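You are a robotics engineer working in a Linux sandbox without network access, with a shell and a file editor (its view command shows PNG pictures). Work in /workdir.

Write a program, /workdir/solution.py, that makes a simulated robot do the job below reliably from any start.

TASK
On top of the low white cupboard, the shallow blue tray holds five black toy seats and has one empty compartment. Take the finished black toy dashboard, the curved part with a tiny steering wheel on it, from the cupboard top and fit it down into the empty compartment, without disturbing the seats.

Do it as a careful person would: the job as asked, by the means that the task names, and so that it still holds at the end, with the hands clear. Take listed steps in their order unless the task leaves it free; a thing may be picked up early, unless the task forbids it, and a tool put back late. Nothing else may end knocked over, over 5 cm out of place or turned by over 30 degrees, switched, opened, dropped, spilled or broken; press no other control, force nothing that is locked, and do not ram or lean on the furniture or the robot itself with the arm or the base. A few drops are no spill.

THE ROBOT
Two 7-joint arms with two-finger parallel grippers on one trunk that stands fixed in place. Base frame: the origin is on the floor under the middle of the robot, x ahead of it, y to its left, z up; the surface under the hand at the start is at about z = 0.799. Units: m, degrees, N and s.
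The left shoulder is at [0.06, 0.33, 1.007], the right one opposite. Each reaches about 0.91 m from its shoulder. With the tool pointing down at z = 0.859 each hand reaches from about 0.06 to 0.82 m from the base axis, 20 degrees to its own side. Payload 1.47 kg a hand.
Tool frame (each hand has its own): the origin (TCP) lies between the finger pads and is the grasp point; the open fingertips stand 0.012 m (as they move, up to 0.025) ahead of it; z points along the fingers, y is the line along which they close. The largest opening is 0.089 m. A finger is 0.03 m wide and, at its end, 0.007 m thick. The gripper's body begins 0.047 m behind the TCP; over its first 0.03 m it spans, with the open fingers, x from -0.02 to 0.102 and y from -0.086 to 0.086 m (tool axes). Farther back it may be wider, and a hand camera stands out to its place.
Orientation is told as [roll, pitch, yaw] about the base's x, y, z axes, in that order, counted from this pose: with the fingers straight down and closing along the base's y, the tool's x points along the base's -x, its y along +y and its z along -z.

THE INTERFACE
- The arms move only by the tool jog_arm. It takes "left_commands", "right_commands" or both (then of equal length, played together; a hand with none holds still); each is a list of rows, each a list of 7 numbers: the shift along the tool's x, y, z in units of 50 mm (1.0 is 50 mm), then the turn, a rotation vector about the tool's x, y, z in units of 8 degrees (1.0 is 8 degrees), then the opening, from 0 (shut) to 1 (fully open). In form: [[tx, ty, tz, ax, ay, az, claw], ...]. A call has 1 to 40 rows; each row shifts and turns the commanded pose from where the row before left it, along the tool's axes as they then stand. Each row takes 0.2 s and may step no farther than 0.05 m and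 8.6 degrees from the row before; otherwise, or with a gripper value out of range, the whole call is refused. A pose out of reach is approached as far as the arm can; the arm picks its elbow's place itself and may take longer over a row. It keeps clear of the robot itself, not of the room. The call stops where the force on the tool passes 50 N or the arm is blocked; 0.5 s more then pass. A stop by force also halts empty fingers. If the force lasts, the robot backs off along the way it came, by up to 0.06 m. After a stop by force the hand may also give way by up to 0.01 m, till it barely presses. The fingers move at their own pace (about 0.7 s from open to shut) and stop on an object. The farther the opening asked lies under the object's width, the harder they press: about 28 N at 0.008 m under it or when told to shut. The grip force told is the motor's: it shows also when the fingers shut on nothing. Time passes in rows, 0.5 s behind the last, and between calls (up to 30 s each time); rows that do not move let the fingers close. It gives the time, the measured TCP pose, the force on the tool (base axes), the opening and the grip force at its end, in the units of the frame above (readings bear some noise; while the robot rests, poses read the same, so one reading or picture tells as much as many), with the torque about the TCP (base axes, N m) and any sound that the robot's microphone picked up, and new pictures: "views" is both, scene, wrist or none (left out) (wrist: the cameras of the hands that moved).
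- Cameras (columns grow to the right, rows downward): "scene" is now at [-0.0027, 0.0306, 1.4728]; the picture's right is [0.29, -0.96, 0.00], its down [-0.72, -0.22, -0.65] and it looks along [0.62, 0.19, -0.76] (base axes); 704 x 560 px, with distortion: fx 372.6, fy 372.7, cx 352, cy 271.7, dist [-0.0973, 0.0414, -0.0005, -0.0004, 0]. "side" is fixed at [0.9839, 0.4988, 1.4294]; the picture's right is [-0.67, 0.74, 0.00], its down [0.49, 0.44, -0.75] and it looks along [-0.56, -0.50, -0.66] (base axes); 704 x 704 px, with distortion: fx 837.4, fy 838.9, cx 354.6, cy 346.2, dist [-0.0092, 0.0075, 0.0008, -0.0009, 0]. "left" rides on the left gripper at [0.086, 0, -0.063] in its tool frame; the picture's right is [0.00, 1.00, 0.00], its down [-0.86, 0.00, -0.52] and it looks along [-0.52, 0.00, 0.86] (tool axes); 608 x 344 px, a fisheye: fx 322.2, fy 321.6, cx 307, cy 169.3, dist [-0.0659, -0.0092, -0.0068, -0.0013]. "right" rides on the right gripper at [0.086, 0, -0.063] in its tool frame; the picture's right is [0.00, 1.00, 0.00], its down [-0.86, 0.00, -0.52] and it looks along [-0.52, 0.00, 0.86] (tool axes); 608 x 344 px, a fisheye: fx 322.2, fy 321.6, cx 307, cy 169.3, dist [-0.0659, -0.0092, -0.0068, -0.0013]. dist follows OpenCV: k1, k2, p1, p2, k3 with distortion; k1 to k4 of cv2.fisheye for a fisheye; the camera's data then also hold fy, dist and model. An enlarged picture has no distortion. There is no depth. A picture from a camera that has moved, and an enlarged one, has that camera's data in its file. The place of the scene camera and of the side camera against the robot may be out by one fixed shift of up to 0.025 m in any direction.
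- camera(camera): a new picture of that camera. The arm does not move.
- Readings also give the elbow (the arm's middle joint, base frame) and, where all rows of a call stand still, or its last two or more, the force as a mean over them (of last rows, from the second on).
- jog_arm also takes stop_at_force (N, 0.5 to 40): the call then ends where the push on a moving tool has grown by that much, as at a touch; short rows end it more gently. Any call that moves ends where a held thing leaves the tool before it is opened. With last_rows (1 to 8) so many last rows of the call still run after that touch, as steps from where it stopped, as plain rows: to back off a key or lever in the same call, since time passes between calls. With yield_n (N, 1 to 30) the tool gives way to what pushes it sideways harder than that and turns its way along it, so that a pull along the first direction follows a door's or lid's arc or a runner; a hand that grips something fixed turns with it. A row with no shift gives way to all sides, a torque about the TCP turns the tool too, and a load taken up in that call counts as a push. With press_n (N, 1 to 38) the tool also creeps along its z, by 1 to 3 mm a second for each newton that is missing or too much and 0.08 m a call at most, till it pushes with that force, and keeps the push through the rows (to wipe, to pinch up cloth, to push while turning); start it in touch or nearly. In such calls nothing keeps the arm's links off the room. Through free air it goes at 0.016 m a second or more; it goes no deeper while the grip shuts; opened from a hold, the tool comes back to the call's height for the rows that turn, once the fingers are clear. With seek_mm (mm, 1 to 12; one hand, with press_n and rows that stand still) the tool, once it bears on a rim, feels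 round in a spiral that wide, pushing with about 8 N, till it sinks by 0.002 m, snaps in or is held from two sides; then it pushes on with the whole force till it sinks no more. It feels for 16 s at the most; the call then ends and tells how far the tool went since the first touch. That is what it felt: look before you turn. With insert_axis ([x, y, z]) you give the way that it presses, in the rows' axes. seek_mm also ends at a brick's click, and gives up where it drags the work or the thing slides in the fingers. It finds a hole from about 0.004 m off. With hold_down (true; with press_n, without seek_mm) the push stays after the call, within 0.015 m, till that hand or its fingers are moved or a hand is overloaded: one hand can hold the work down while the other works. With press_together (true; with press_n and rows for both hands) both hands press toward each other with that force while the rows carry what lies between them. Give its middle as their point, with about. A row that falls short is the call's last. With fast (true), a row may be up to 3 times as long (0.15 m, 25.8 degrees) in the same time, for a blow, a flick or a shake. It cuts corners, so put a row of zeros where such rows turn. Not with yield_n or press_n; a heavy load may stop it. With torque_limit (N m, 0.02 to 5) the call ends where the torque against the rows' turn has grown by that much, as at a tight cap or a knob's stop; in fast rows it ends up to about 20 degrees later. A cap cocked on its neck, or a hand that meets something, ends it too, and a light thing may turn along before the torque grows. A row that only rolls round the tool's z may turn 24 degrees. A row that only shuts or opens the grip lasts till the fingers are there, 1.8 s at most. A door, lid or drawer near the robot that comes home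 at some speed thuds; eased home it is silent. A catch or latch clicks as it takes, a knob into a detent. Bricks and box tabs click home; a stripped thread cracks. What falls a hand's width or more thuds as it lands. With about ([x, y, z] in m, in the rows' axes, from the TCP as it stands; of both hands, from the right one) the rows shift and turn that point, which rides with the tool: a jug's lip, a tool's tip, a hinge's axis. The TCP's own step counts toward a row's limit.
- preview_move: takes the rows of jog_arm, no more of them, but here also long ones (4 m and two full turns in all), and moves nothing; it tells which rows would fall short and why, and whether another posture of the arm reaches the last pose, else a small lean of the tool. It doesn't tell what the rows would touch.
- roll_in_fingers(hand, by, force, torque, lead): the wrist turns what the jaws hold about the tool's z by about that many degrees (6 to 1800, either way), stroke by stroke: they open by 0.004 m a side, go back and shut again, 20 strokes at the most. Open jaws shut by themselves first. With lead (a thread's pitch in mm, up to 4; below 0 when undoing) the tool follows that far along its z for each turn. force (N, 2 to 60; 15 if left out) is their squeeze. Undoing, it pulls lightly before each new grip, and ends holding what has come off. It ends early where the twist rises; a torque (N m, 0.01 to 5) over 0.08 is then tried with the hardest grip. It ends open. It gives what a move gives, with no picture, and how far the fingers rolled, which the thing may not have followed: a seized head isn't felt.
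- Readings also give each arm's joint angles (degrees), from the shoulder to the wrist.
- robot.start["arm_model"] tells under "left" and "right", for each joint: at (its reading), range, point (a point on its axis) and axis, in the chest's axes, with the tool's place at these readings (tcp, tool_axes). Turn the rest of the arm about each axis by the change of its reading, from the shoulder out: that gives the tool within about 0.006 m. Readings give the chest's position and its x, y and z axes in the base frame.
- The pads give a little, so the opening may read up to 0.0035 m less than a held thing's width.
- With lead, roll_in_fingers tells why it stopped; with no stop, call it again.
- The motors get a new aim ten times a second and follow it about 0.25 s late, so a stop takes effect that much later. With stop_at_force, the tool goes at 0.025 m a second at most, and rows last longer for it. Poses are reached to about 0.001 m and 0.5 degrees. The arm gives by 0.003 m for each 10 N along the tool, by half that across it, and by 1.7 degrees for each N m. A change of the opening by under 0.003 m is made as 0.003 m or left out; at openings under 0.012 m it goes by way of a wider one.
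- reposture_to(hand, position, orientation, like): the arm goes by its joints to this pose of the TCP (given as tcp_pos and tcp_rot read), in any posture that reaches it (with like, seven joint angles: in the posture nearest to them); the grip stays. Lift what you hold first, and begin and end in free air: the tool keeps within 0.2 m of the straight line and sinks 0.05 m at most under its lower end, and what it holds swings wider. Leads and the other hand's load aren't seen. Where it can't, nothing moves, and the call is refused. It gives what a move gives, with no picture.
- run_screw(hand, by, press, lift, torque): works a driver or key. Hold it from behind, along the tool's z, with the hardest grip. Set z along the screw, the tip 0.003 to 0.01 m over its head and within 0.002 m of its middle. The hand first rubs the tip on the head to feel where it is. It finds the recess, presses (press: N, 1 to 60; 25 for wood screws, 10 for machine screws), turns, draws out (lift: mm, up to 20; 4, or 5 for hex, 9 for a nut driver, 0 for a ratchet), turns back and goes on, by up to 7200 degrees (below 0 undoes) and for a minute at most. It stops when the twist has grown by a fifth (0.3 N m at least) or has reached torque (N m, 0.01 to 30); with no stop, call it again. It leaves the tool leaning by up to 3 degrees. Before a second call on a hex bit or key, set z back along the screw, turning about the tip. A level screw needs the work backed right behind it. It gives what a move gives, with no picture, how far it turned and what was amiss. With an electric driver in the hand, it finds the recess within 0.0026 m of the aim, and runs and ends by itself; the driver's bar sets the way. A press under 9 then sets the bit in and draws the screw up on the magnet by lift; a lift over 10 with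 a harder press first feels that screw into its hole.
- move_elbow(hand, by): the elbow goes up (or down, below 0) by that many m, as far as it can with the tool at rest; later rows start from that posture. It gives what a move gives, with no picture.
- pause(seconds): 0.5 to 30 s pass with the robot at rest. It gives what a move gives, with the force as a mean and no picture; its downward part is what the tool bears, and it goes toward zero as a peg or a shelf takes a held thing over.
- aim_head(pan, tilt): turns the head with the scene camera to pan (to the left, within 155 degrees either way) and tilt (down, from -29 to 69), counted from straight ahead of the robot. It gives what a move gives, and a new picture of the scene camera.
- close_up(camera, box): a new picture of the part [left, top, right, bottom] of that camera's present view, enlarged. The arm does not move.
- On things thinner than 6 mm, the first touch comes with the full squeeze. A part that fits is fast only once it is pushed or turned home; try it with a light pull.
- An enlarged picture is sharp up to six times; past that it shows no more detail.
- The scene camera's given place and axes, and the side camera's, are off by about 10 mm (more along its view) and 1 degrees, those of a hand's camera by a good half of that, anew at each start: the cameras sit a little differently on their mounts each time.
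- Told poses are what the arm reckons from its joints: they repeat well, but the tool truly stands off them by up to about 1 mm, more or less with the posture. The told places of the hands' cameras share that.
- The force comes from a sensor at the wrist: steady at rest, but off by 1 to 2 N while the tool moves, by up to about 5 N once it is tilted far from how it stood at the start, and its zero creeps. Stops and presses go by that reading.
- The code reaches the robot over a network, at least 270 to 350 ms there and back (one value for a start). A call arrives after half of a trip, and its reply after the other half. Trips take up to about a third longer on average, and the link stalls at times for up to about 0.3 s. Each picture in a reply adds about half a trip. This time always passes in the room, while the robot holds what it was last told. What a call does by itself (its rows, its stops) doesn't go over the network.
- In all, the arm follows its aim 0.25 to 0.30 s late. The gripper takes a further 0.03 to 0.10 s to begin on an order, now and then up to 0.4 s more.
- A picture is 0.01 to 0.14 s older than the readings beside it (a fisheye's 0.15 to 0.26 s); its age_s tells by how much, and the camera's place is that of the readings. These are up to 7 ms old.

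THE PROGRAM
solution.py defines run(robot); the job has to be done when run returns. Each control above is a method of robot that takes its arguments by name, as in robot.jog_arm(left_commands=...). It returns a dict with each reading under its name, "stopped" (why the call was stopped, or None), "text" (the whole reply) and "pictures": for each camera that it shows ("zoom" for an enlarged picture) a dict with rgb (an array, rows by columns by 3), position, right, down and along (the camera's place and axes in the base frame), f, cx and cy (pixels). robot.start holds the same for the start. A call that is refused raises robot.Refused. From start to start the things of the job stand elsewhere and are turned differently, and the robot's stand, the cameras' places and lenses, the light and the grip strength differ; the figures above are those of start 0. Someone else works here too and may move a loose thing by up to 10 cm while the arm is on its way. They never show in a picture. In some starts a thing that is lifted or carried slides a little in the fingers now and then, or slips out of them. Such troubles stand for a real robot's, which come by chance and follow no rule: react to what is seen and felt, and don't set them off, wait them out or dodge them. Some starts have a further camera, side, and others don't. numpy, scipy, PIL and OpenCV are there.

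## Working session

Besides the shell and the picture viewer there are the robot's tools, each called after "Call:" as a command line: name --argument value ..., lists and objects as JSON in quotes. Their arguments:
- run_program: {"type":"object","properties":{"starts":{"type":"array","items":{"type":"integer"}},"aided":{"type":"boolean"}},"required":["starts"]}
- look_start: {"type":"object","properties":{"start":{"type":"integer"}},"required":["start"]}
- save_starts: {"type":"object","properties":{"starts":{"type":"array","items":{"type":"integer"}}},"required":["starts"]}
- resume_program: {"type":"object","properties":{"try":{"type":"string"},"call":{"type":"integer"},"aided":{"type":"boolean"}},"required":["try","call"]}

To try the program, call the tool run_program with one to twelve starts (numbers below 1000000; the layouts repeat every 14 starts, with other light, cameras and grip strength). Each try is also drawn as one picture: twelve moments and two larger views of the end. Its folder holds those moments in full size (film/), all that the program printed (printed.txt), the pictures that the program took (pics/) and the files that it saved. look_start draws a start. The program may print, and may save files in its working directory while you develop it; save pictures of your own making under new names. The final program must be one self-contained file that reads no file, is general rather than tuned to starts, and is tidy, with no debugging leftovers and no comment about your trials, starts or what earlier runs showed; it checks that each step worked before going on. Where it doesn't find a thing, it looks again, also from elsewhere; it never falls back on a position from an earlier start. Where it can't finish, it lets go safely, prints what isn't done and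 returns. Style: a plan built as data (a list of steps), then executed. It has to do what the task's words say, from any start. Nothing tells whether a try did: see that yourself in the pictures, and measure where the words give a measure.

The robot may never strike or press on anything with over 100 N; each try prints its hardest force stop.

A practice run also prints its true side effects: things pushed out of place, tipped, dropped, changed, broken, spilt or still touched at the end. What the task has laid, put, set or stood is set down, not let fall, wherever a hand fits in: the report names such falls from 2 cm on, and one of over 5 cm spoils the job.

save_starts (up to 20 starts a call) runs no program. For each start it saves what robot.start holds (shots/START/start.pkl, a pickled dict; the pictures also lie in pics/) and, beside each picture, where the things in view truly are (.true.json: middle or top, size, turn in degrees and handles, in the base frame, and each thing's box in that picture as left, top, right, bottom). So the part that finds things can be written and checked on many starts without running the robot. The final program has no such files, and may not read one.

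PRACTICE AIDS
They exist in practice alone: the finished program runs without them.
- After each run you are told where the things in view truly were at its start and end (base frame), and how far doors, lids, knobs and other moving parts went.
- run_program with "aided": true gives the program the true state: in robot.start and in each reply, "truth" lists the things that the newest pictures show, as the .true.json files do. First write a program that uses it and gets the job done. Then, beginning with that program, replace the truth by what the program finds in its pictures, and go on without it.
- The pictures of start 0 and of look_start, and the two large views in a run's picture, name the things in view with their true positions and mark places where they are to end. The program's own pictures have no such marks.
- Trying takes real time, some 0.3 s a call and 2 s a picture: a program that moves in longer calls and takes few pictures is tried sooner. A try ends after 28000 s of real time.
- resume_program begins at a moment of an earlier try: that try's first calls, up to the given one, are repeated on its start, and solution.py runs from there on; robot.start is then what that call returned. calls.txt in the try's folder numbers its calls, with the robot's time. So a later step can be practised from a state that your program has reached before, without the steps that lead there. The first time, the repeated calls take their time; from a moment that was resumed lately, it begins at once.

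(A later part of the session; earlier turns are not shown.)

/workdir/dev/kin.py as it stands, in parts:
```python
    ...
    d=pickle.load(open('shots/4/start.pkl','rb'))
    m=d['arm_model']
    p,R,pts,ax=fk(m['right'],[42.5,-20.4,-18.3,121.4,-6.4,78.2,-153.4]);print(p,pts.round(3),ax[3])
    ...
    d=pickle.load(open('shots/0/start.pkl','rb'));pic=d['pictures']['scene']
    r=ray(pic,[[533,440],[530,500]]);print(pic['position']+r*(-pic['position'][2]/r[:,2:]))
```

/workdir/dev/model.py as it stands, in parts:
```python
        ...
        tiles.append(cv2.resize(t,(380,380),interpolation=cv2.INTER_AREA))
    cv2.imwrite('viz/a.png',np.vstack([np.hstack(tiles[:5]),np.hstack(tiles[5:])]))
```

```bash
cd /workdir; mkdir -p keep; cp solution.py keep/collect007.py; cat > dev/sheet2.py <<'E'
import pickle,cv2,numpy as np,sys
rows=[]
for st in sys.argv[1:]:
    s=pickle.load(open(f'runs/007_start{st}/shots.pkl','rb'))
    ims=[]
    for x in s:
        i=x['pic']['rgb'][:,:,::-1]
        if x['tag'] in('head','Ez'): i=cv2.resize(i,(i.shape[1]*344//i.shape[0],344),interpolation=cv2.INTER_AREA)
        i=i.copy();cv2.putText(i,x['tag'],(4,16),0,.55,(0,0,255),1);ims.append(i)
    a=np.hstack(ims[1:4]);b=np.hstack([ims[4],ims[5],ims[6]]);b=np.hstack([b,np.zeros((344,a.shape[1]-b.shape[1],3),'uint8')])
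    rows+=[a,b]
cv2.imwrite('viz/a.png',np.vstack(rows))
E
python3 dev/sheet2.py 1 7; for s in 1 2 3 5 7 8 9 10 12 13; do echo $s; tail -5 runs/007_start$s/log.txt | cut -d' ' -f3- | sed 's/.*err//' ; done
```

```text
1
 [-0.1  0.6 -0.2] 0.34 None [42.7, 17.8, -35.2, 106.0, 72.0, 52.7, -148.7] [-0.7, -0.3, -0.3] 0.0889
 [ 0.9  0.2 -0.5] 0.22 None [69.3, 51.8, -51.4, 59.7, 176.5, -51.4, -71.9] [-1.9, -0.1, -1.6] 0.0889
 [-25.2   7.8   6.4] 18.62 None [40.9, 62.1, -8.9, 24.4, 157.2, -62.0, -117.0] [-2.1, -0.1, -1.4] 0.0889
 [-1.   0.3 -0.9] 0.14 None [35.6, 31.3, 4.9, 63.0, 155.6, -62.6, -134.0] [-1.3, -0.2, -0.8] 0.0889
 [0.3 0.8 0.3] 0.13 None [14.0, 32.1, 34.6, 76.6, 152.2, -46.8, -161.2] [-1.0, -0.2, -0.8] 0.0889
2
 [-0.3 -0.  -0.5] 0.42 None [68.7, 10.3, -62.3, 118.3, 71.9, 52.8, -151.8] [0.0, 1.1, 0.4] 0.0888
 [-0.  -0.9 -0.6] 0.26 None [115.9, 75.3, -97.1, 119.5, 58.8, 41.2, 68.0] [0.3, 0.6, 1.0] 0.0888
 [0.3 0.2 0.3] 0.18 None [95.1, 52.2, -79.2, 104.3, 54.0, 33.9, 0.3] [0.0, 0.1, 0.6] 0.0888
 [-0.4  0.4 -0.8] 0.22 None [126.1, 47.5, -108.3, 122.2, 44.8, 49.2, 0.7] [0.3, 0.0, 0.1] 0.0888
 [-0.   0.2 -0.1] 0.1 None [137.0, 28.5, -108.4, 134.4, 53.2, 32.1, -37.8] [0.5, 0.1, 0.4] 0.0888
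3
 [-1.1 -0.8  0.6] 0.34 None [47.6, 15.2, -44.8, 110.7, 72.6, 53.7, -150.2] [0.4, 0.6, 0.1] 0.0889
 [-0.6 -0.2 -0.3] 0.25 None [73.1, 48.4, -56.3, 70.2, 176.5, -47.7, -71.0] [0.4, 0.1, -0.9] 0.0889
 [ 0.4  0.5 -0.2] 0.15 None [30.5, 57.6, 5.3, 31.3, 151.8, -59.2, -140.2] [0.3, 0.1, -0.8] 0.0889
 [0.1 0.5 1. ] 0.32 None [27.1, 22.4, 8.2, 76.3, 156.0, -56.7, -137.0] [0.1, 0.2, -0.4] 0.0889
 [-0.3 -1.1 -1.1] 0.36 None [-3.9, 4.9, 16.4, 109.5, 176.5, -35.1, -176.5] [0.1, 0.5, -0.4] 0.0889
5
 [0.4 1.3 0.5] 0.26 None [69.5, 10.8, -63.1, 118.2, 72.7, 52.9, -152.2] [-0.4, -0.1, -0.2] 0.0888
 [-0.1 -0.6 -0.3] 0.2 None [116.0, 74.5, -96.6, 119.2, 58.4, 40.2, 67.9] [-0.1, 0.0, -0.3] 0.0888
 [0.2 1.  0.8] 0.15 None [95.2, 51.8, -78.5, 104.2, 52.8, 33.0, 1.7] [-0.3, 0.1, -0.3] 0.0888
 [-0.  -1.4  0.3] 0.39 None [125.9, 46.9, -107.3, 121.0, 43.2, 49.5, 3.1] [-0.1, -0.2, -0.4] 0.0888
 [ 0.7  0.9 -0.2] 0.22 None [136.8, 26.9, -108.8, 134.5, 51.4, 30.8, -36.8] [-0.2, 0.0, 0.0] 0.0888
7
 [ 0.2 -0.2  0.6] 0.28 None [52.3, 13.7, -49.8, 113.4, 73.1, 53.1, -151.0] [-0.2, 0.0, 0.0] 0.0887
 [-0.4 -0.  -0.6] 0.1 None [75.5, 46.9, -58.1, 73.9, 176.4, -46.4, -70.9] [0.0, -0.1, -0.4] 0.0887
 [-0.1  0.6 -0.1] 0.32 None [31.0, 50.1, 3.0, 44.8, 152.3, -53.9, -137.7] [-0.1, -0.2, -0.2] 0.0887
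 [0.4 0.4 0.7] 0.63 None [26.9, 19.9, 7.7, 79.9, 156.9, -55.3, -137.4] [-0.1, -0.1, 0.1] 0.0887
 [-1.   0.4 -0.4] 0.36 None [-13.3, 28.8, 36.4, 82.2, 152.0, -45.2, -159.6] [-0.1, -0.3, -0.2] 0.0887
8
 [0.1 0.5 0.1] 0.21 None [32.2, 20.5, -31.5, 102.1, 71.8, 52.9, -147.4] [-0.3, -0.2, -0.1] 0.0888
 [ 0.8 -0.3 -0.1] 0.18 None [57.1, 55.7, -48.1, 50.0, 176.4, -55.2, -71.6] [-0.7, -0.5, 0.0] 0.0888
 [-27.2   2.1   6.6] 21.46 None [32.0, 61.0, -4.5, 26.2, 155.0, -58.5, -120.2] [-0.3, -0.5, 0.4] 0.0888
 [-0.5 -0.1 -0.6] 0.4 None [19.4, 31.2, 13.5, 63.3, 155.0, -59.9, -143.0] [-0.2, -0.5, -0.4] 0.0888
 [-1.7  0.6 -0.4] 0.37 None [6.1, 67.2, 81.7, 35.0, 98.7, -74.5, -159.2] [-0.1, -0.1, 0.0] 0.0888
9
 [ 0.3 -0.1 -0.6] 0.24 None [33.3, 19.9, -31.1, 102.8, 71.3, 52.5, -147.0] [0.3, -0.1, -0.4] 0.0888
 [-0.   0.6 -0.1] 0.4 None [59.7, 54.5, -49.1, 52.8, 176.7, -53.9, -71.7] [-0.3, -0.2, 0.1] 0.0888
 [-27.2   4.    6.7] 21.02 None [33.7, 61.5, -5.6, 25.2, 155.6, -59.3, -119.6] [0.0, -0.5, 0.1] 0.0888
 [-0.6  0.  -0.5] 0.21 None [24.6, 31.5, 7.9, 62.3, 157.7, -60.4, -143.1] [0.0, 0.0, -0.1] 0.0888
 [-0.8 -0.3  0.1] 0.44 None [-17.6, 16.3, 39.5, 98.9, 157.9, -38.5, -160.6] [-0.1, -0.3, -0.1] 0.0888
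10
 [ 0.3 -1.  -0.6] 0.28 None [21.5, 27.1, -19.2, 91.1, 67.4, 51.9, -141.9] [0.0, 0.0, -0.4] 0.0888
 [-0.   0.6 -0.5] 0.52 None [87.6, 75.9, -91.3, 93.2, 56.7, 43.5, 73.4] [-0.3, -0.1, -0.1] 0.0888
 [ 0.5  0.8 -0.7] 0.45 None [62.7, 60.3, -67.4, 72.8, 55.0, 41.3, -0.7] [0.3, -0.5, -0.1] 0.0888
 [-0.6 -0.1  0.7] 0.35 None [89.0, 43.3, -86.3, 99.4, 47.3, 49.7, -6.5] [0.2, -0.3, 0.0] 0.0888
 [-0.4 -0.  -0.4] 0.19 None [124.4, 31.1, -109.7, 135.3, 56.0, 34.2, -39.6] [-0.2, -0.1, -0.1] 0.0888
12
 [ 0.  -0.2  0.2] 0.33 None [77.8, 10.6, -74.7, 120.7, 73.3, 53.2, -152.9] [0.2, 0.4, -0.3] 0.0888
 [-0.5 -0.2 -0.5] 0.33 None [115.4, 73.9, -97.2, 121.8, 57.8, 40.0, 67.7] [0.3, -0.3, 0.2] 0.0888
 [0.1 0.2 0.5] 0.17 None [94.4, 47.6, -78.1, 108.6, 53.3, 29.8, -3.6] [0.3, -0.2, 0.0] 0.0888
 [-0.3 -0.4 -0.2] 0.2 None [127.2, 45.1, -111.2, 125.4, 43.4, 47.4, -2.4] [0.5, -0.5, -0.1] 0.0888
 [ 0.9 -0.  -0.1] 0.26 None [112.1, 24.2, -88.0, 123.9, 47.8, 30.1, -33.4] [0.2, -0.4, 0.1] 0.0888
13
 [-0.8 -1.  -0.4] 0.18 None [43.8, 17.2, -37.4, 107.1, 71.8, 53.0, -148.6] [1.0, -0.4, -0.4] 0.0888
 [0.1 0.5 0.2] 0.4 None [71.1, 50.2, -53.0, 63.9, 176.6, -49.5, -71.5] [-0.2, 1.2, -0.2] 0.0888
 [-15.6   5.    3.5] 11.13 None [38.2, 61.4, -5.7, 25.4, 156.9, -61.1, -126.3] [0.1, 1.1, -0.4] 0.0888
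 [-1.   0.2  0.1] 0.41 None [33.3, 27.9, 6.4, 68.5, 154.7, -60.1, -133.6] [0.1, 0.5, -0.2] 0.0888
 [-0.  -1.1  0.9] 0.21 None [11.6, 24.2, 32.3, 87.2, 157.8, -42.3, -162.9] [0.4, 0.1, -0.1] 0.0888
```

View /workdir/viz/a.png

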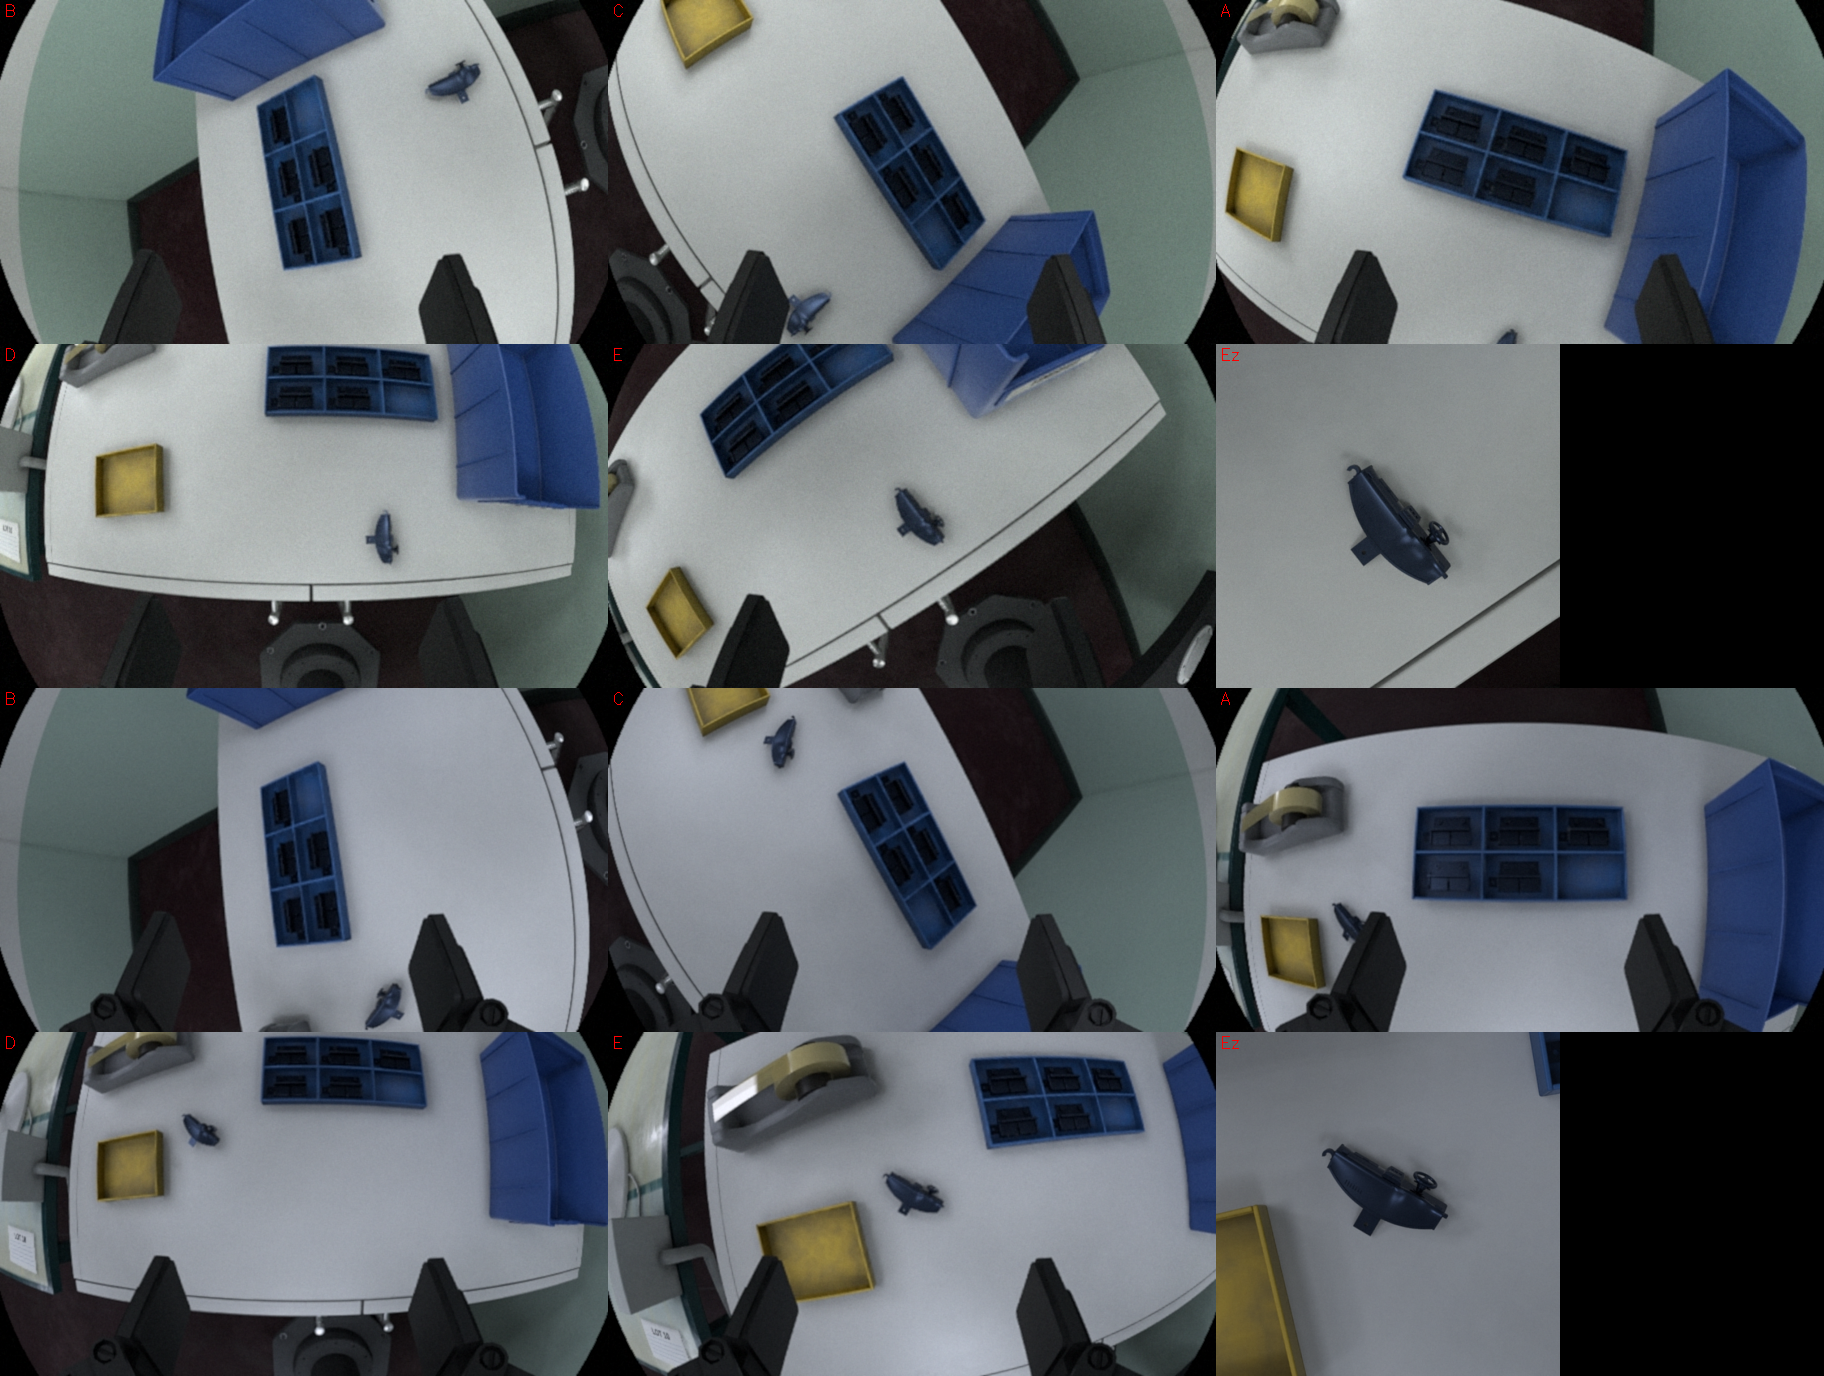

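```bash
cd /workdir; python3 - <<'E'
import pickle,cv2,numpy as np
ims=[]
for st in [0,1,2,3,5,7,8,9,10,12,13]:
    s=pickle.load(open(f'runs/007_start{st}/shots.pkl','rb'))
    p=s[0]['pic'];print(st,p['rgb'].shape,round(p['f']),p['position'].round(3),p.get('model'),[ (x['pic']['rgb'].shape,round(x['pic']['f'])) for x in s[1:2]])
    i=p['rgb'][60:400,120:580,::-1].copy();cv2.putText(i,str(st),(4,16),0,.55,(0,0,255),1);ims.append(i)
ims.append(ims[0]*0)
cv2.imwrite('viz/a.png',np.vstack([np.hstack(ims[i:i+4]) for i in range(0,12,4)]))
print({k:v for k,v in s[1]['pic'].items() if k!='rgb'})
d=pickle.load(open('shots/1/start.pkl','rb'));print(d.keys());print(d['arm_model']['left'])
E
```

```text
0 (560, 704, 3) 373 [ 0.01  -0.     1.484] radial [((344, 608, 3), 322)]
1 (560, 704, 3) 333 [ 0.01  -0.     1.484] radial [((344, 608, 3), 322)]
2 (560, 704, 3) 400 [0.01  0.    1.484] radial [((344, 608, 3), 322)]
3 (560, 704, 3) 373 [ 0.01  -0.     1.484] radial [((344, 608, 3), 322)]
5 (560, 704, 3) 349 [ 0.01  -0.     1.485] radial [((344, 608, 3), 322)]
7 (560, 704, 3) 347 [0.01  0.    1.485] radial [((344, 608, 3), 322)]
8 (560, 704, 3) 383 [0.01  0.    1.484] radial [((344, 608, 3), 322)]
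9 (560, 704, 3) 331 [0.01  0.    1.484] radial [((344, 608, 3), 322)]
10 (560, 704, 3) 342 [ 0.01  -0.     1.484] radial [((344, 608, 3), 322)]
12 (560, 704, 3) 368 [ 0.01  -0.     1.485] radial [((344, 608, 3), 322)]
13 (560, 704, 3) 359 [ 0.01  -0.     1.485] radial [((344, 608, 3), 322)]
{'position': array([0.582 , 0.0912, 1.0801]), 'right': array([-0.8071,  0.1791, -0.5627]), 'down': array([ 0.2817,  0.9543, -0.1002]), 'along': array([ 0.519 , -0.2393, -0.8206]), 'f': 322.2, 'cx': 307.0, 'cy': 169.3, 'fy': 321.6, 'dist': array([-0.0659, -0.0092, -0.0068, -0.0013]), 'model': 'fisheye', 'age_s': 0.194}
dict_keys(['stopped', 'text', 'clock', 'left_tcp_pos', 'left_tcp_rot', 'left_force', 'left_moment', 'left_gripper_width', 'left_gripper_force', 'left_joint angles', 'left_elbow', 'right_tcp_pos', 'right_tcp_rot', 'right_force', 'right_moment', 'right_gripper_width', 'right_gripper_force', 'right_joint angles', 'right_elbow', 'chest position', 'chest axes', 'head pan, tilt', 'pictures', 'arm_model'])
{'at': [62.15, -14.01, -32.37, 115.21, -7.62, 76.8, -147.68], 'range': [[-175.0, 175.0], [-116.0, 118.0], [-175.0, 175.0], [-3.0, 181.0], [-175.0, 175.0], [-95.0, 178.0], [-175.0, 175.0]], 'point': [[0.06, 0.33, 0.0], [0.06, 0.33, 0.0], [0.0269, 0.3927, 0.2843], [0.0718, 0.3678, 0.295], [0.374, 0.1889, 0.2916], [0.374, 0.1889, 0.2916], [0.4382, 0.1483, 0.1946]], 'axis': [[0.0, 0.0, -1.0], [0.8842, 0.4672, 0.0], [0.1131, -0.214, -0.9703], [0.504, 0.8539, -0.1296], [-0.8229, 0.5203, 0.2283], [0.5343, 0.8453, -0.0005], [0.0003, 0.0005, 1.0]], 'slides': [False, False, False, False, False, False, False], 'tcp': [0.4382, 0.1482, 0.0448], 'tool_axes': [[-1.0, -0.0004, 0.0003], [-0.0004, 1.0, -0.0005], [-0.0003, -0.0005, -1.0]]}
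```

View /workdir/viz/a.png

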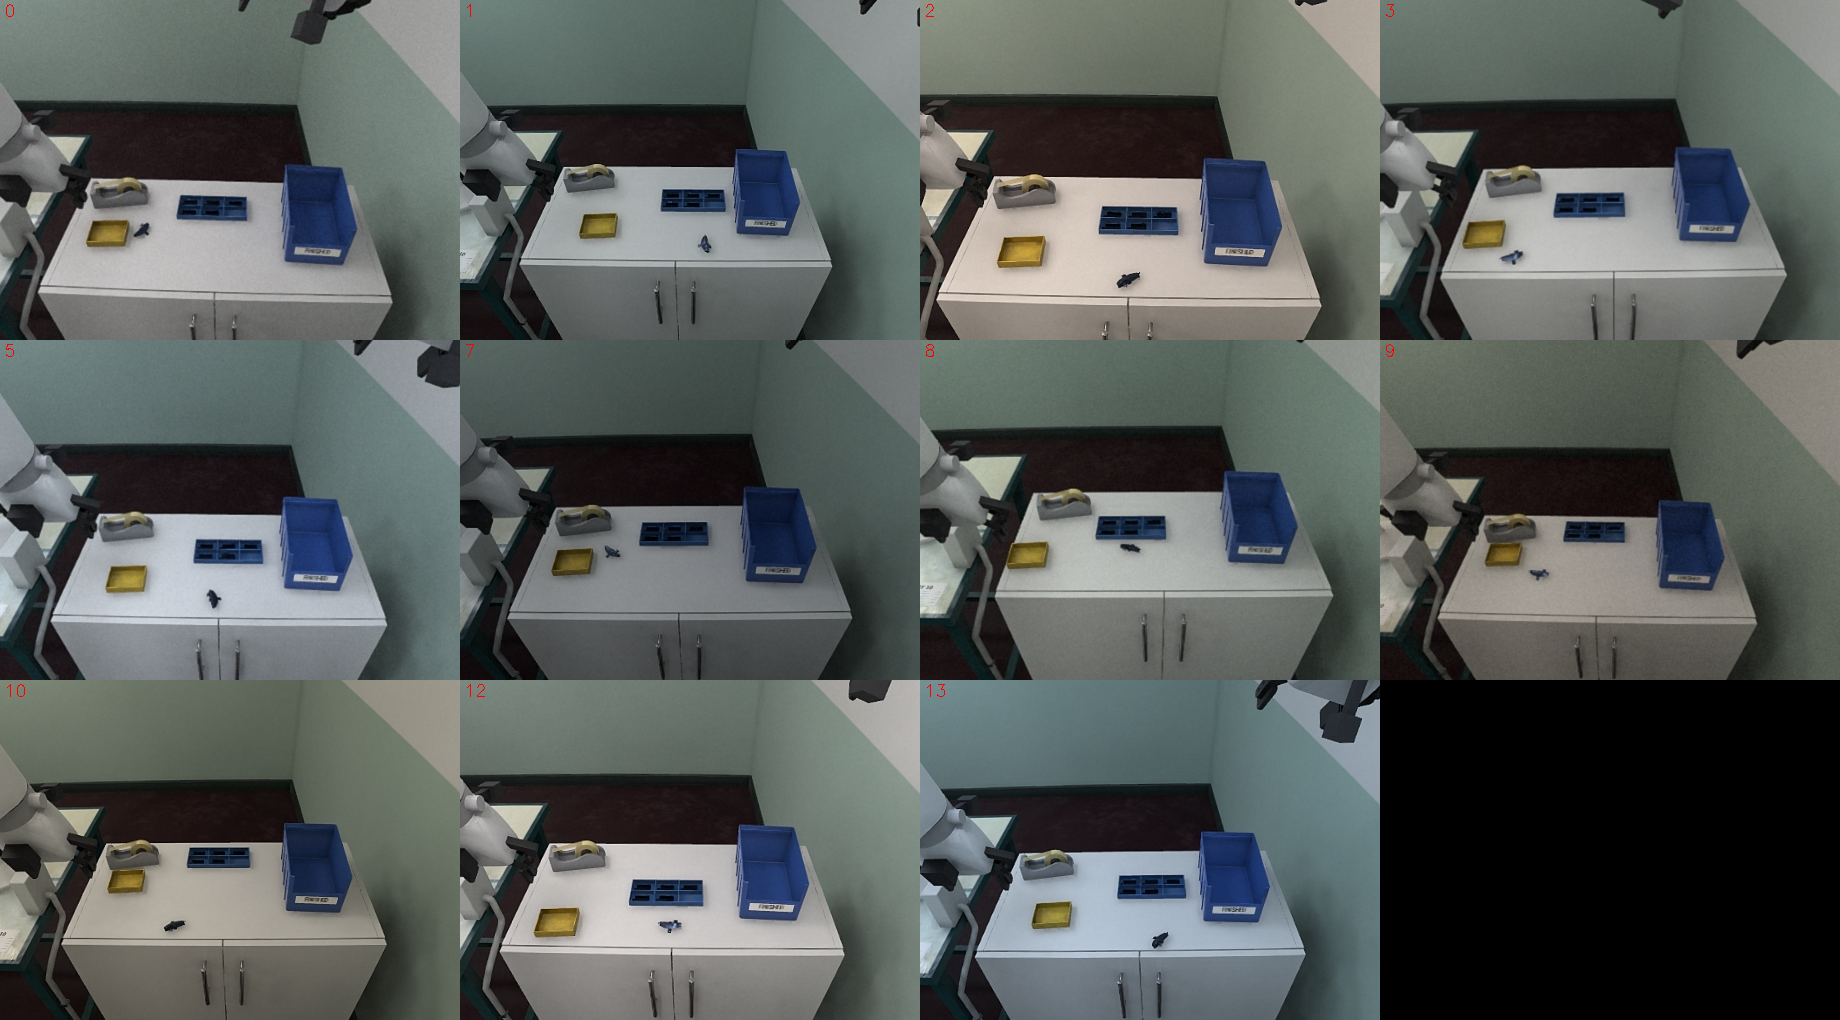

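```bash
cd /workdir; mkdir -p src; cat > src/a_geometry.py <<'E'
"""Fit the toy dashboard into the empty compartment of the blue tray.

The left hand takes the dashboard by its two ends, carries it low over the cupboard top, lowers it
into the mouth of the compartment and lets it settle. Everything is measured with the cameras, by
fitting the outlines of the tray and of the dashboard to the pictures.

Lengths are in metres and angles in degrees. A pose is a 4 x 4 matrix. A shape is a list of convex
pieces, each given by its corners.
"""
import itertools

import cv2
import numpy as np
from scipy.ndimage import distance_transform_edt, gaussian_filter1d
from scipy.spatial import ConvexHull
from scipy.spatial.transform import Rotation

MM = 0.001


# ---------------------------------------------------------------------------------------- poses

def frame(position=(0, 0, 0), axes=np.eye(3)):
    pose = np.eye(4)
    pose[:3, :3], pose[:3, 3] = axes, position
    return pose


def shift(x=0.0, y=0.0, z=0.0):
    return frame((x, y, z))


def turn(axes, angles):
    return frame(axes=Rotation.from_euler(axes, angles, degrees=True).as_matrix())


def nudge(step):
    """The pose for a shift in mm and a rotation vector in degrees."""
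    return frame(np.multiply(step[:3], MM), cv2.Rodrigues(np.radians(step[3:6]))[0])


def inverse(pose):
    return np.linalg.inv(pose)


def moved(pose, points):
    return np.asarray(points) @ pose[:3, :3].T + pose[:3, 3]


def rotation_vector(pose):
    return Rotation.from_matrix(pose[:3, :3]).as_rotvec(degrees=True)


def difference(a, b):
    """The distance and the angle between two poses."""
    return np.linalg.norm(a[:3, 3] - b[:3, 3]), np.linalg.norm(rotation_vector(inverse(a) @ b))


def between(a, b, step=0.02, swing=5.0):
    """Evenly spaced poses on the straight way from a to b, without a."""
    distance, angle = difference(a, b)
    count = int(max(distance / step, angle / swing)) + 1
    spin = rotation_vector(inverse(a) @ b)
    return [shift(*(b - a)[:3, 3] * t) @ a @ nudge([0, 0, 0, *spin * t]) for t in np.arange(1, count + 1) / count]


def yaw_of(pose):
    return np.degrees(np.arctan2(pose[1, 0], pose[0, 0]))


def tilt_of(pose):
    return np.degrees(np.arccos(min(pose[2, 2], 1.0)))


# --------------------------------------------------------------------------------------- shapes

def box(xs, ys, zs):
    return list(itertools.product(xs, ys, zs))


def dashboard_shape():
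    """Lying on its feet and tab: x runs toward the hook, y toward the tab, z up from the surface."""
    half = 25.6
    top = [(half * t, 10.1 - 8.5 * t * t, z) for t in (-1, -.8, -.55, -.28, 0, .28, .55, .8, 1) for z in (6.6, 7.7)]
    face = [(side * x, y, z) for side in (-1, 1) for x, y, z in ((half, -7, 7.6), (15.4, -7, 8.5), (half, -6.8, -1.5))]
    hood = box((-20.5, -3.9), [-7], [7.5]) + box((-15.5, -7.9), [-8.4], (8.4, 10.4)) + [(-12.1, 5, 8)]
    tab = box((-4.3, 4.3), (8, 19.5), (5.6, 7))
    console = box((-3.6, 3.6), (-8.6, -6.5), (-4.7, 7.1))
    wheel = [(-12.1 + 5.6 * np.cos(a), y, 2.2 + 5.6 * np.sin(a)) for a in np.arange(12) * np.pi / 6 for y in (-13.7, -12.9)]
    column = box((-13.8, -10.4), (-13.3, -7), (0.5, 3.9))
    hook = [(x, y, z) for z in (5.5, 6.9)
            for x, y in ((half, -5.3), (28.2, -5.6), (29.6, -4.8), (30.2, -2.8), (29.7, -1.2), (half, -4.1))]
    pin = box((-27.4, -half), (-6.4, -4.8), (5.6, 7.2))
    feet = [[(side * x, y, z) for x in (half - 1, half)
             for y, z in ((-2.8, -3.8), (-1.8, -3.8), (-7.1, -1.5), (-7.1, 6.6), (1.6, 6.6))] for side in (-1, 1)]
    resting = shift(z=2.8 * MM) @ turn("x", -24)
    return [moved(resting, np.array(piece) * MM) for piece in [top + face, hood, tab, console, wheel, column, hook, pin, *feet]]


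def fingertip(opening):
    """How far the fingertips stand ahead of the TCP; they move on an arc."""
    return -0.0299 + np.sqrt(0.055 ** 2 - (opening / 2 - 0.009) ** 2)


def finger_shape(opening):
    """Both pads and the links behind them, in the tool frame."""
    pad = box((-16, 16), (0, 7), (-38, 0))
    stem = box((-9, 9), (0, 13), (-48, -8))
    link = [(x, y, z) for x in (-9, 9) for y, z in ((13, -36), (28, -48), (39, -58), (47, -73), (45, -80), (24, -104), (0, -48))]
    return [(np.array(piece) * MM + (0, opening / 2, fingertip(opening))) * (1, side, 1)
            for piece in (pad, stem, link) for side in (-1, 1)]


def hand_shape(opening):
    body = box((-22, 22), (-51, 51), [-47]) + box((-37, 37), (-51, 51), [-150])
    plug = box((-53, -30), (-18, 18), (-118, -80))
    wrist = [(55 * np.cos(a), 55 * np.sin(a), z) for a in np.arange(8) * np.pi / 4 for z in (-300, -150)]
    return finger_shape(opening) + [np.array(piece) * MM for piece in (body, plug, wrist)]


def skin(shape, spacing=0.008):
    """Points along the edges of a shape."""
    points = []
    for piece in shape:
        edges = {tuple(sorted(edge)) for face in ConvexHull(piece).simplices for edge in itertools.combinations(face, 2)}
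        points += [np.linspace(piece[i], piece[j], int(np.linalg.norm(piece[i] - piece[j]) / spacing) + 2) for i, j in edges]
    return np.unique(np.vstack(points).round(4), axis=0)


DASHBOARD = dashboard_shape()
DASHBOARD_CORNERS = np.vstack(DASHBOARD)

# The tray's frame lies under its middle, with x along its length.
RIM, FLOOR = 0.016, 0.002
TRAY = [np.array(box((-0.094, 0.094), (-0.042, 0.042), (0, RIM)))]
CELL_SIZE = np.array([0.060, 0.039])
CELLS = [shift(x, y, FLOOR) for x in (-0.062, 0, 0.062) for y in (-0.0205, 0.0205)]

E
cat > src/b_vision.py <<'E'

# ------------------------------------------------------------------------------------- pictures

class View:
    """A picture with its camera. Flat coordinates are those of an ideal camera of focal length 1."""

    def __init__(self, picture, mount=np.eye(4), blockers=()):
        self.picture = picture
        self.rgb = picture["rgb"].astype(np.float32)
        axes = np.stack([picture["right"], picture["down"], picture["along"]], axis=1)
        self.told = frame(picture["position"], Rotation.from_matrix(axes).as_matrix())
        self.blockers = blockers
        self.set_mount(mount)

    def set_mount(self, mount):
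        self.pose = self.told @ mount
        self.blocked = [ConvexHull(self.flatten(piece)) for piece in self.blockers]

    def flatten(self, points):
        return flatten(moved(inverse(self.pose), points))

    def pixels(self, flat):
        picture = self.picture
        radius = np.linalg.norm(flat, axis=-1, keepdims=True) + 1e-9
        if picture.get("model") == "fisheye":
            angle = np.arctan(radius)
            flat = flat * angle / radius * np.polyval([*picture["dist"][::-1], 1], angle ** 2)
        elif picture.get("dist") is not None:
            flat = flat * np.polyval([picture["dist"][1], picture["dist"][0], 1], radius ** 2)
        return flat * (picture["f"], picture.get("fy", picture["f"])) + (picture["cx"], picture["cy"])

    def sample(self, image, flat):
        """An image's values at a 2-D array of flat points; NaN outside the picture."""
        return cv2.remap(image, self.pixels(flat).astype(np.float32), None, cv2.INTER_LINEAR, borderValue=[np.nan] * 4)

    def top_down(self, points):
        """The colours at a 2-D array of points in the room; NaN where they are not in view."""
        flat = self.flatten(points)
        colours = self.sample(self.rgb, flat)
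        colours[covered(self.blocked, flat, 0.02) | (np.linalg.norm(flat, axis=-1) > 1.4)] = np.nan
        return colours


def flatten(points):
    return points[..., :2] / np.maximum(points[..., 2:], 0.005)


def covered(hulls, flat, margin=0.0):
    inside = np.zeros(flat.shape[:-1], bool)
    for hull in hulls:
        inside |= (flat @ hull.equations[:, :2].T + hull.equations[:, 2]).max(axis=-1) < margin
    return inside


def grid(centre, half_x, half_y, cell):
    """A level grid of points round a centre; rows run along x and columns along y."""
    x, y = np.meshgrid(np.arange(-half_x, half_x, cell), np.arange(-half_y, half_y, cell), indexing="ij")
    return np.stack([x, y, 0 * x], axis=-1) + centre


def balanced(colours):
    """Colours relative to the white of the cupboard top, which is the brightest large area."""
    seen = colours[np.isfinite(colours[..., 0])]
    if len(seen) == 0:
        return colours
    light = seen.min(axis=1)
    return colours / np.median(seen[light >= np.percentile(light, 75)], axis=0)


def saturation(colours):
    return 1 - colours.min(axis=-1) / (colours.max(axis=-1) + 1e-6)


def blueness(colours):
    return np.clip((colours[..., 2] - colours[..., 0]) / (colours[..., 2] + 0.15) * 4 - 0.2, 0, 1)


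def darkness(colours):
    return np.clip((0.75 - colours[..., 0]) / 0.35, 0, 1)


def search(evidence, points, shape, border):
    """Where a shape, with a clear border round it, best covers a map of evidence.

    Gives the best (score, pose) for each yaw, the best first; a score of 1 is a perfect match.
    """
    cell = points[1, 0, 0] - points[0, 0, 0]
    half = int((np.linalg.norm(np.vstack(shape), axis=1).max() + border) / cell) + 1
    found = []
    for yaw in range(0, 360, 6):
        outside = np.ones((2 * half + 1, 2 * half + 1), np.uint8)
        for piece in shape:
            corners = moved(turn("z", yaw), piece)[:, 1::-1] / cell + half
            cv2.fillConvexPoly(outside, cv2.convexHull(np.round(corners * 16).astype(np.int32)), 0, shift=4)
        distance = distance_transform_edt(outside) * cell
        inside, ring = distance == 0, (distance > 0) & (distance <= border)
        scores = cv2.filter2D(evidence.astype(np.float32), -1, inside / inside.sum() - ring / ring.sum())
        best = np.unravel_index(scores.argmax(), scores.shape)
        found.append((scores[best], shift(*points[best][:2]) @ turn("z", yaw)))
    return sorted(found, key=lambda match: -match[0])


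def outline(view, in_camera, shape):
    """Points of a shape that lie on its unhidden outline, and the outward directions in the picture."""
    hulls = [ConvexHull(flatten(moved(in_camera, piece))) for piece in shape]
    spacing = np.ptp(np.vstack(shape)[:, 0]) / 60 / in_camera[2, 3]
    points, normals = [], []
    for piece, hull in zip(shape, hulls):
        for (i, j), line in zip(hull.simplices, hull.equations):
            count = min(round(np.linalg.norm(hull.points[i] - hull.points[j]) / spacing), 100)
            points += [piece[i] + (piece[j] - piece[i]) * (k + 0.5) / count for k in range(count)]
            normals += [line[:2]] * count
    points, normals = np.array(points), np.array(normals)
    flat = flatten(moved(in_camera, points))
    shown = ~covered(hulls, flat + normals * spacing / 3) & ~covered(view.blocked, flat, 0.015)
    return points[shown], normals[shown]


def match_edges(view, image, in_camera, shape, reach):
    """For each outline point, the strongest step from dark to light within reach across the outline."""
    points, normals = outline(view, in_camera, shape)
    if len(points) == 0:
        return points, normals, normals, np.zeros(0)
    placed = moved(in_camera, points)
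    offsets = np.linspace(-1, 1, 41) * reach / np.maximum(placed[:, 2:], 0.005)
    flat = flatten(placed)[:, None] + normals[:, None] * offsets[..., None]
    profiles = view.sample(image, flat)
    seen = np.isfinite(profiles).all(axis=1)
    profiles, flat = profiles[seen], flat[seen]
    best = gaussian_filter1d(profiles, 1.5, axis=1, order=1, mode="nearest").argmax(axis=1)
    rows = np.arange(len(best))
    inner, outer = profiles[rows, np.maximum(best - 8, 0)], profiles[rows, np.minimum(best + 8, 40)]
    return points[seen], normals[seen], flat[rows, best], (outer - inner) / (outer + inner + 10)


def fit_outline(views, shape, in_camera, spread, reaches, channel=0):
    """Fit unknowns so that a shape's outline meets the edges in some views.

    in_camera(unknowns, view) is the shape's pose in a view's camera, spread tells how far each
    unknown may be expected from zero, and the edges are sought within each reach (mm) in turn.
    Gives the unknowns and the share of the outline that is borne out.
    """
    images = [cv2.GaussianBlur(view.rgb[..., channel], (0, 0), 0.8) for view in views]
    unknowns, prior = np.zeros(len(spread)), 1 / np.square(spread)

    def misses(values):
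        errors = []
        for view, (points, normals, edges, _) in zip(views, matches):
            placed = moved(in_camera(values, view), points)
            errors.append(((flatten(placed) - edges) * normals).sum(axis=1) * placed[:, 2] / MM)
        return np.concatenate(errors)

    for reach in reaches:
        matches = [match_edges(view, image, in_camera(unknowns, view), shape, reach * MM) for view, image in zip(views, images)]
        trust = np.clip(np.concatenate([match[3] for match in matches]) / 0.1 - 0.5, 0, 1)
        if trust.sum() < 20:
            return unknowns, 0.0
        for _ in range(3):
            errors = misses(unknowns)
            slopes = np.stack([misses(unknowns + step) - errors for step in np.eye(len(spread)) * 0.01], axis=1) / 0.01
            weights = trust / (1 + (errors / (0.25 * reach)) ** 2)
            unknowns = unknowns - np.linalg.solve(slopes.T * weights @ slopes + np.diag(prior),
                                                  slopes.T * weights @ errors + prior * unknowns)
    return unknowns, np.mean(trust * (np.abs(misses(unknowns)) < 0.4 * reaches[-1]))


def fit_pose(views, shape, guess, spread, reaches, channel=0):
    """Refine a shape's pose; spread is in mm and degrees along and about its own axes."""
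    step, support = fit_outline(views, shape, lambda step, view: inverse(view.pose) @ guess @ nudge(step), spread, reaches, channel)
    return guess @ nudge(step), support


def find_tray(view, top):
    """The tray's rough pose from one picture, or None."""
    points = grid((0.65, 0, top + RIM / 2), 0.5, 0.7, 0.004)
    score, pose = search(np.nan_to_num(blueness(balanced(view.top_down(points)))), points, TRAY, 0.02)[0]
    print(round(score, 2), end=' ')
    return shift(z=top) @ pose if score > 0.5 else None


def calibrate(views, guess):
    """How the hand camera truly sits on its mount, and the tray's pose, from several views of the tray."""
    def tray(unknowns):
        return guess @ nudge([*unknowns[6:9], 0, 0, unknowns[9]])

    unknowns, support = fit_outline(views, TRAY, lambda unknowns, view: inverse(view.told @ nudge(unknowns)) @ tray(unknowns),
                                    [6, 6, 6, 1, 1, 1, 20, 20, 1, 5], [30, 20, 12, 8, 5, 4, 4])
    return nudge(unknowns), tray(unknowns), support

E
cat > dev/t_cal.py <<'E'
import pickle,time,sys
exec(open('src/a_geometry.py').read()+open('src/b_vision.py').read())
np.set_printoptions(precision=2,suppress=True,linewidth=200)
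def load(st):
    s=pickle.load(open(f'runs/007_start{st}/shots.pkl','rb'));V={};T={}
    for x in s:
        bl=[moved(frame(*x['tcp']),p) for p in finger_shape(x['w'])] if 'tcp' in x else ()
        V[x['tag']]=View(x['pic'],blockers=bl);V[x['tag']].x=x
        T.update({t['name']:t for t in x['truth']})
    return V,T
STARTS=[0,1,2,3,5,7,8,9,10,12,13]
if __name__=='__main__':
  tiles=[];out={}
  for st in STARTS:
    V,T=load(st);t0=time.time()
    tr=np.array(T['front right cell of the blue packing tray']['top'])+[.0205,.062,-.016]
    g=find_tray(V['head'],.8);g2=find_tray(V['B'],.8)
    m,t,sup=calibrate([V[k] for k in 'BCA'],g2);out[st]=m,t
    print(st,(g[:3,3]-tr)[:2]*1e3,(g2[:3,3]-tr)[:2]*1e3,'fit',(t[:3,3]-tr)*1e3,round(yaw_of(t),2),round(sup,2),'mount',m[:3,3]*1e3,rotation_vector(m),round(time.time()-t0,1))
    v=V['A'];v.set_mount(m);k=4
    im=cv2.resize(((v.rgb[...,::-1]/255)**.6*255).astype('uint8'),None,fx=k,fy=k,interpolation=cv2.INTER_CUBIC)
    for p in v.blockers[:2]:
        for q in v.pixels(v.flatten(skin([p],.002))): cv2.circle(im,tuple(int(round(a)) for a in (q+.5)*k-.5),1,(0,0,255),-1)
    c=v.pixels(v.flatten(moved(frame(*v.x['tcp']),[[0,-.048,.012],[0,.048,.012]])))
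    tiles.append(np.hstack([im[int(y*k)-110:int(y*k)+190,int(x*k)-110:int(x*k)+110] for x,y in c]))
  tiles.append(tiles[0]*0);pickle.dump(out,open('dev/cal.pkl','wb'))
  cv2.imwrite('viz/a.png',np.vstack([np.hstack(tiles[i:i+4]) for i in range(0,12,4)]))
E
python3 dev/t_cal.py; python3 -c "
import pickle
s=pickle.load(open('runs/007_start1/shots.pkl','rb'))
for t in s[0]['truth']: print({k:v for k,v in t.items() if k!='box'})" | cut -c1-220 | head -20
```

```text
0.82 0.85 0 [-10.5  -8. ] [-2.5 -4. ] fit [ 0.13 -0.5  13.54] 89.13 1.0 mount [-2.41 -1.74 -3.78] [-0.02  0.03  1.3 ] 0.8
0.61 0.71 1 [30.5  1. ] [2.5 1. ] fit [ 1.28 -0.4  13.15] 88.84 0.99 mount [ 2.5  -4.48  7.15] [-0.08 -0.15  0.87] 0.8
0.78 0.64 2 [-7.5  7. ] [  8.5 -17. ] fit [ 1.21  0.32 13.23] 89.16 1.0 mount [1.18 5.16 5.35] [-0.09  1.04  0.57] 0.8
0.75 0.79 3 [2.5 8. ] [ 2.5 -4. ] fit [-0.27  0.14 13.27] 88.75 1.0 mount [ 1.5   1.34 -3.79] [0.03 0.34 0.74] 0.8
0.72 0.89 5 [ 32.5 -12. ] [-3.5  0. ] fit [ 0.55 -0.74 13.81] 89.29 1.0 mount [ -4.23  -4.81 -14.23] [-0.15  0.23  0.78] 0.8
0.5 0.87 7 [78.5  0. ] [ 2.5 -8. ] fit [ 0.06 -0.79 13.08] 88.83 1.0 mount [ 3.37  4.99 -7.91] [0.56 0.07 0.91] 0.8
0.7 0.74 8 [ 24.5 -15. ] [ 0.5 -3. ] fit [-1.64  0.1  13.77] 89.48 1.0 mount [-0.92 -0.85  2.44] [0.05 0.12 0.61] 0.8
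0.71 0.83 9 [24.5 -4. ] [8.5 4. ] fit [ 0.04 -0.55 13.84] 89.04 1.0 mount [  2.49 -11.91  -4.09] [-0.28  0.43  0.55] 0.7
0.56 0.65 10 [ 36.5 -20. ] [ 4.5 -4. ] fit [ 1.55 -1.56 13.8 ] 88.75 1.0 mount [-0.96 -2.25  4.02] [-0.19  0.93  0.78] 0.7
0.63 0.82 12 [24.5  8. ] [-3.5 -8. ] fit [ 0.3  -0.57 13.26] 89.24 1.0 mount [-3.61  3.96  1.7 ] [ 0.18 -0.01  0.11] 0.7
0.77 0.87 13 [ -1.5 -10. ] [ -5.5 -14. ] fit [ 0.09 -0.13 13.71] 88.45 1.0 mount [-4.21  5.08 -8.73] [-0.51  0.35  0.66] 0.8
{'name': 'finished toy dashboard', 'centre': [0.59, -0.033, 0.804], 'size': [0.055, 0.016, 0.033], 'yaw': 4.0, 'tilt': 66, 'foot_top_z': [0.79, 0.818]}
{'name': 'front right cell of the blue packing tray', 'top': [0.739, -0.067, 0.802], 'size': [0.06, 0.039], 'yaw': -90.0}
{'name': 'yellow weighing dish', 'centre': [0.65, 0.255, 0.81], 'size': [0.094, 0.076, 0.02], 'yaw': -86.0, 'tilt': 0, 'foot_top_z': [0.8, 0.82]}
```

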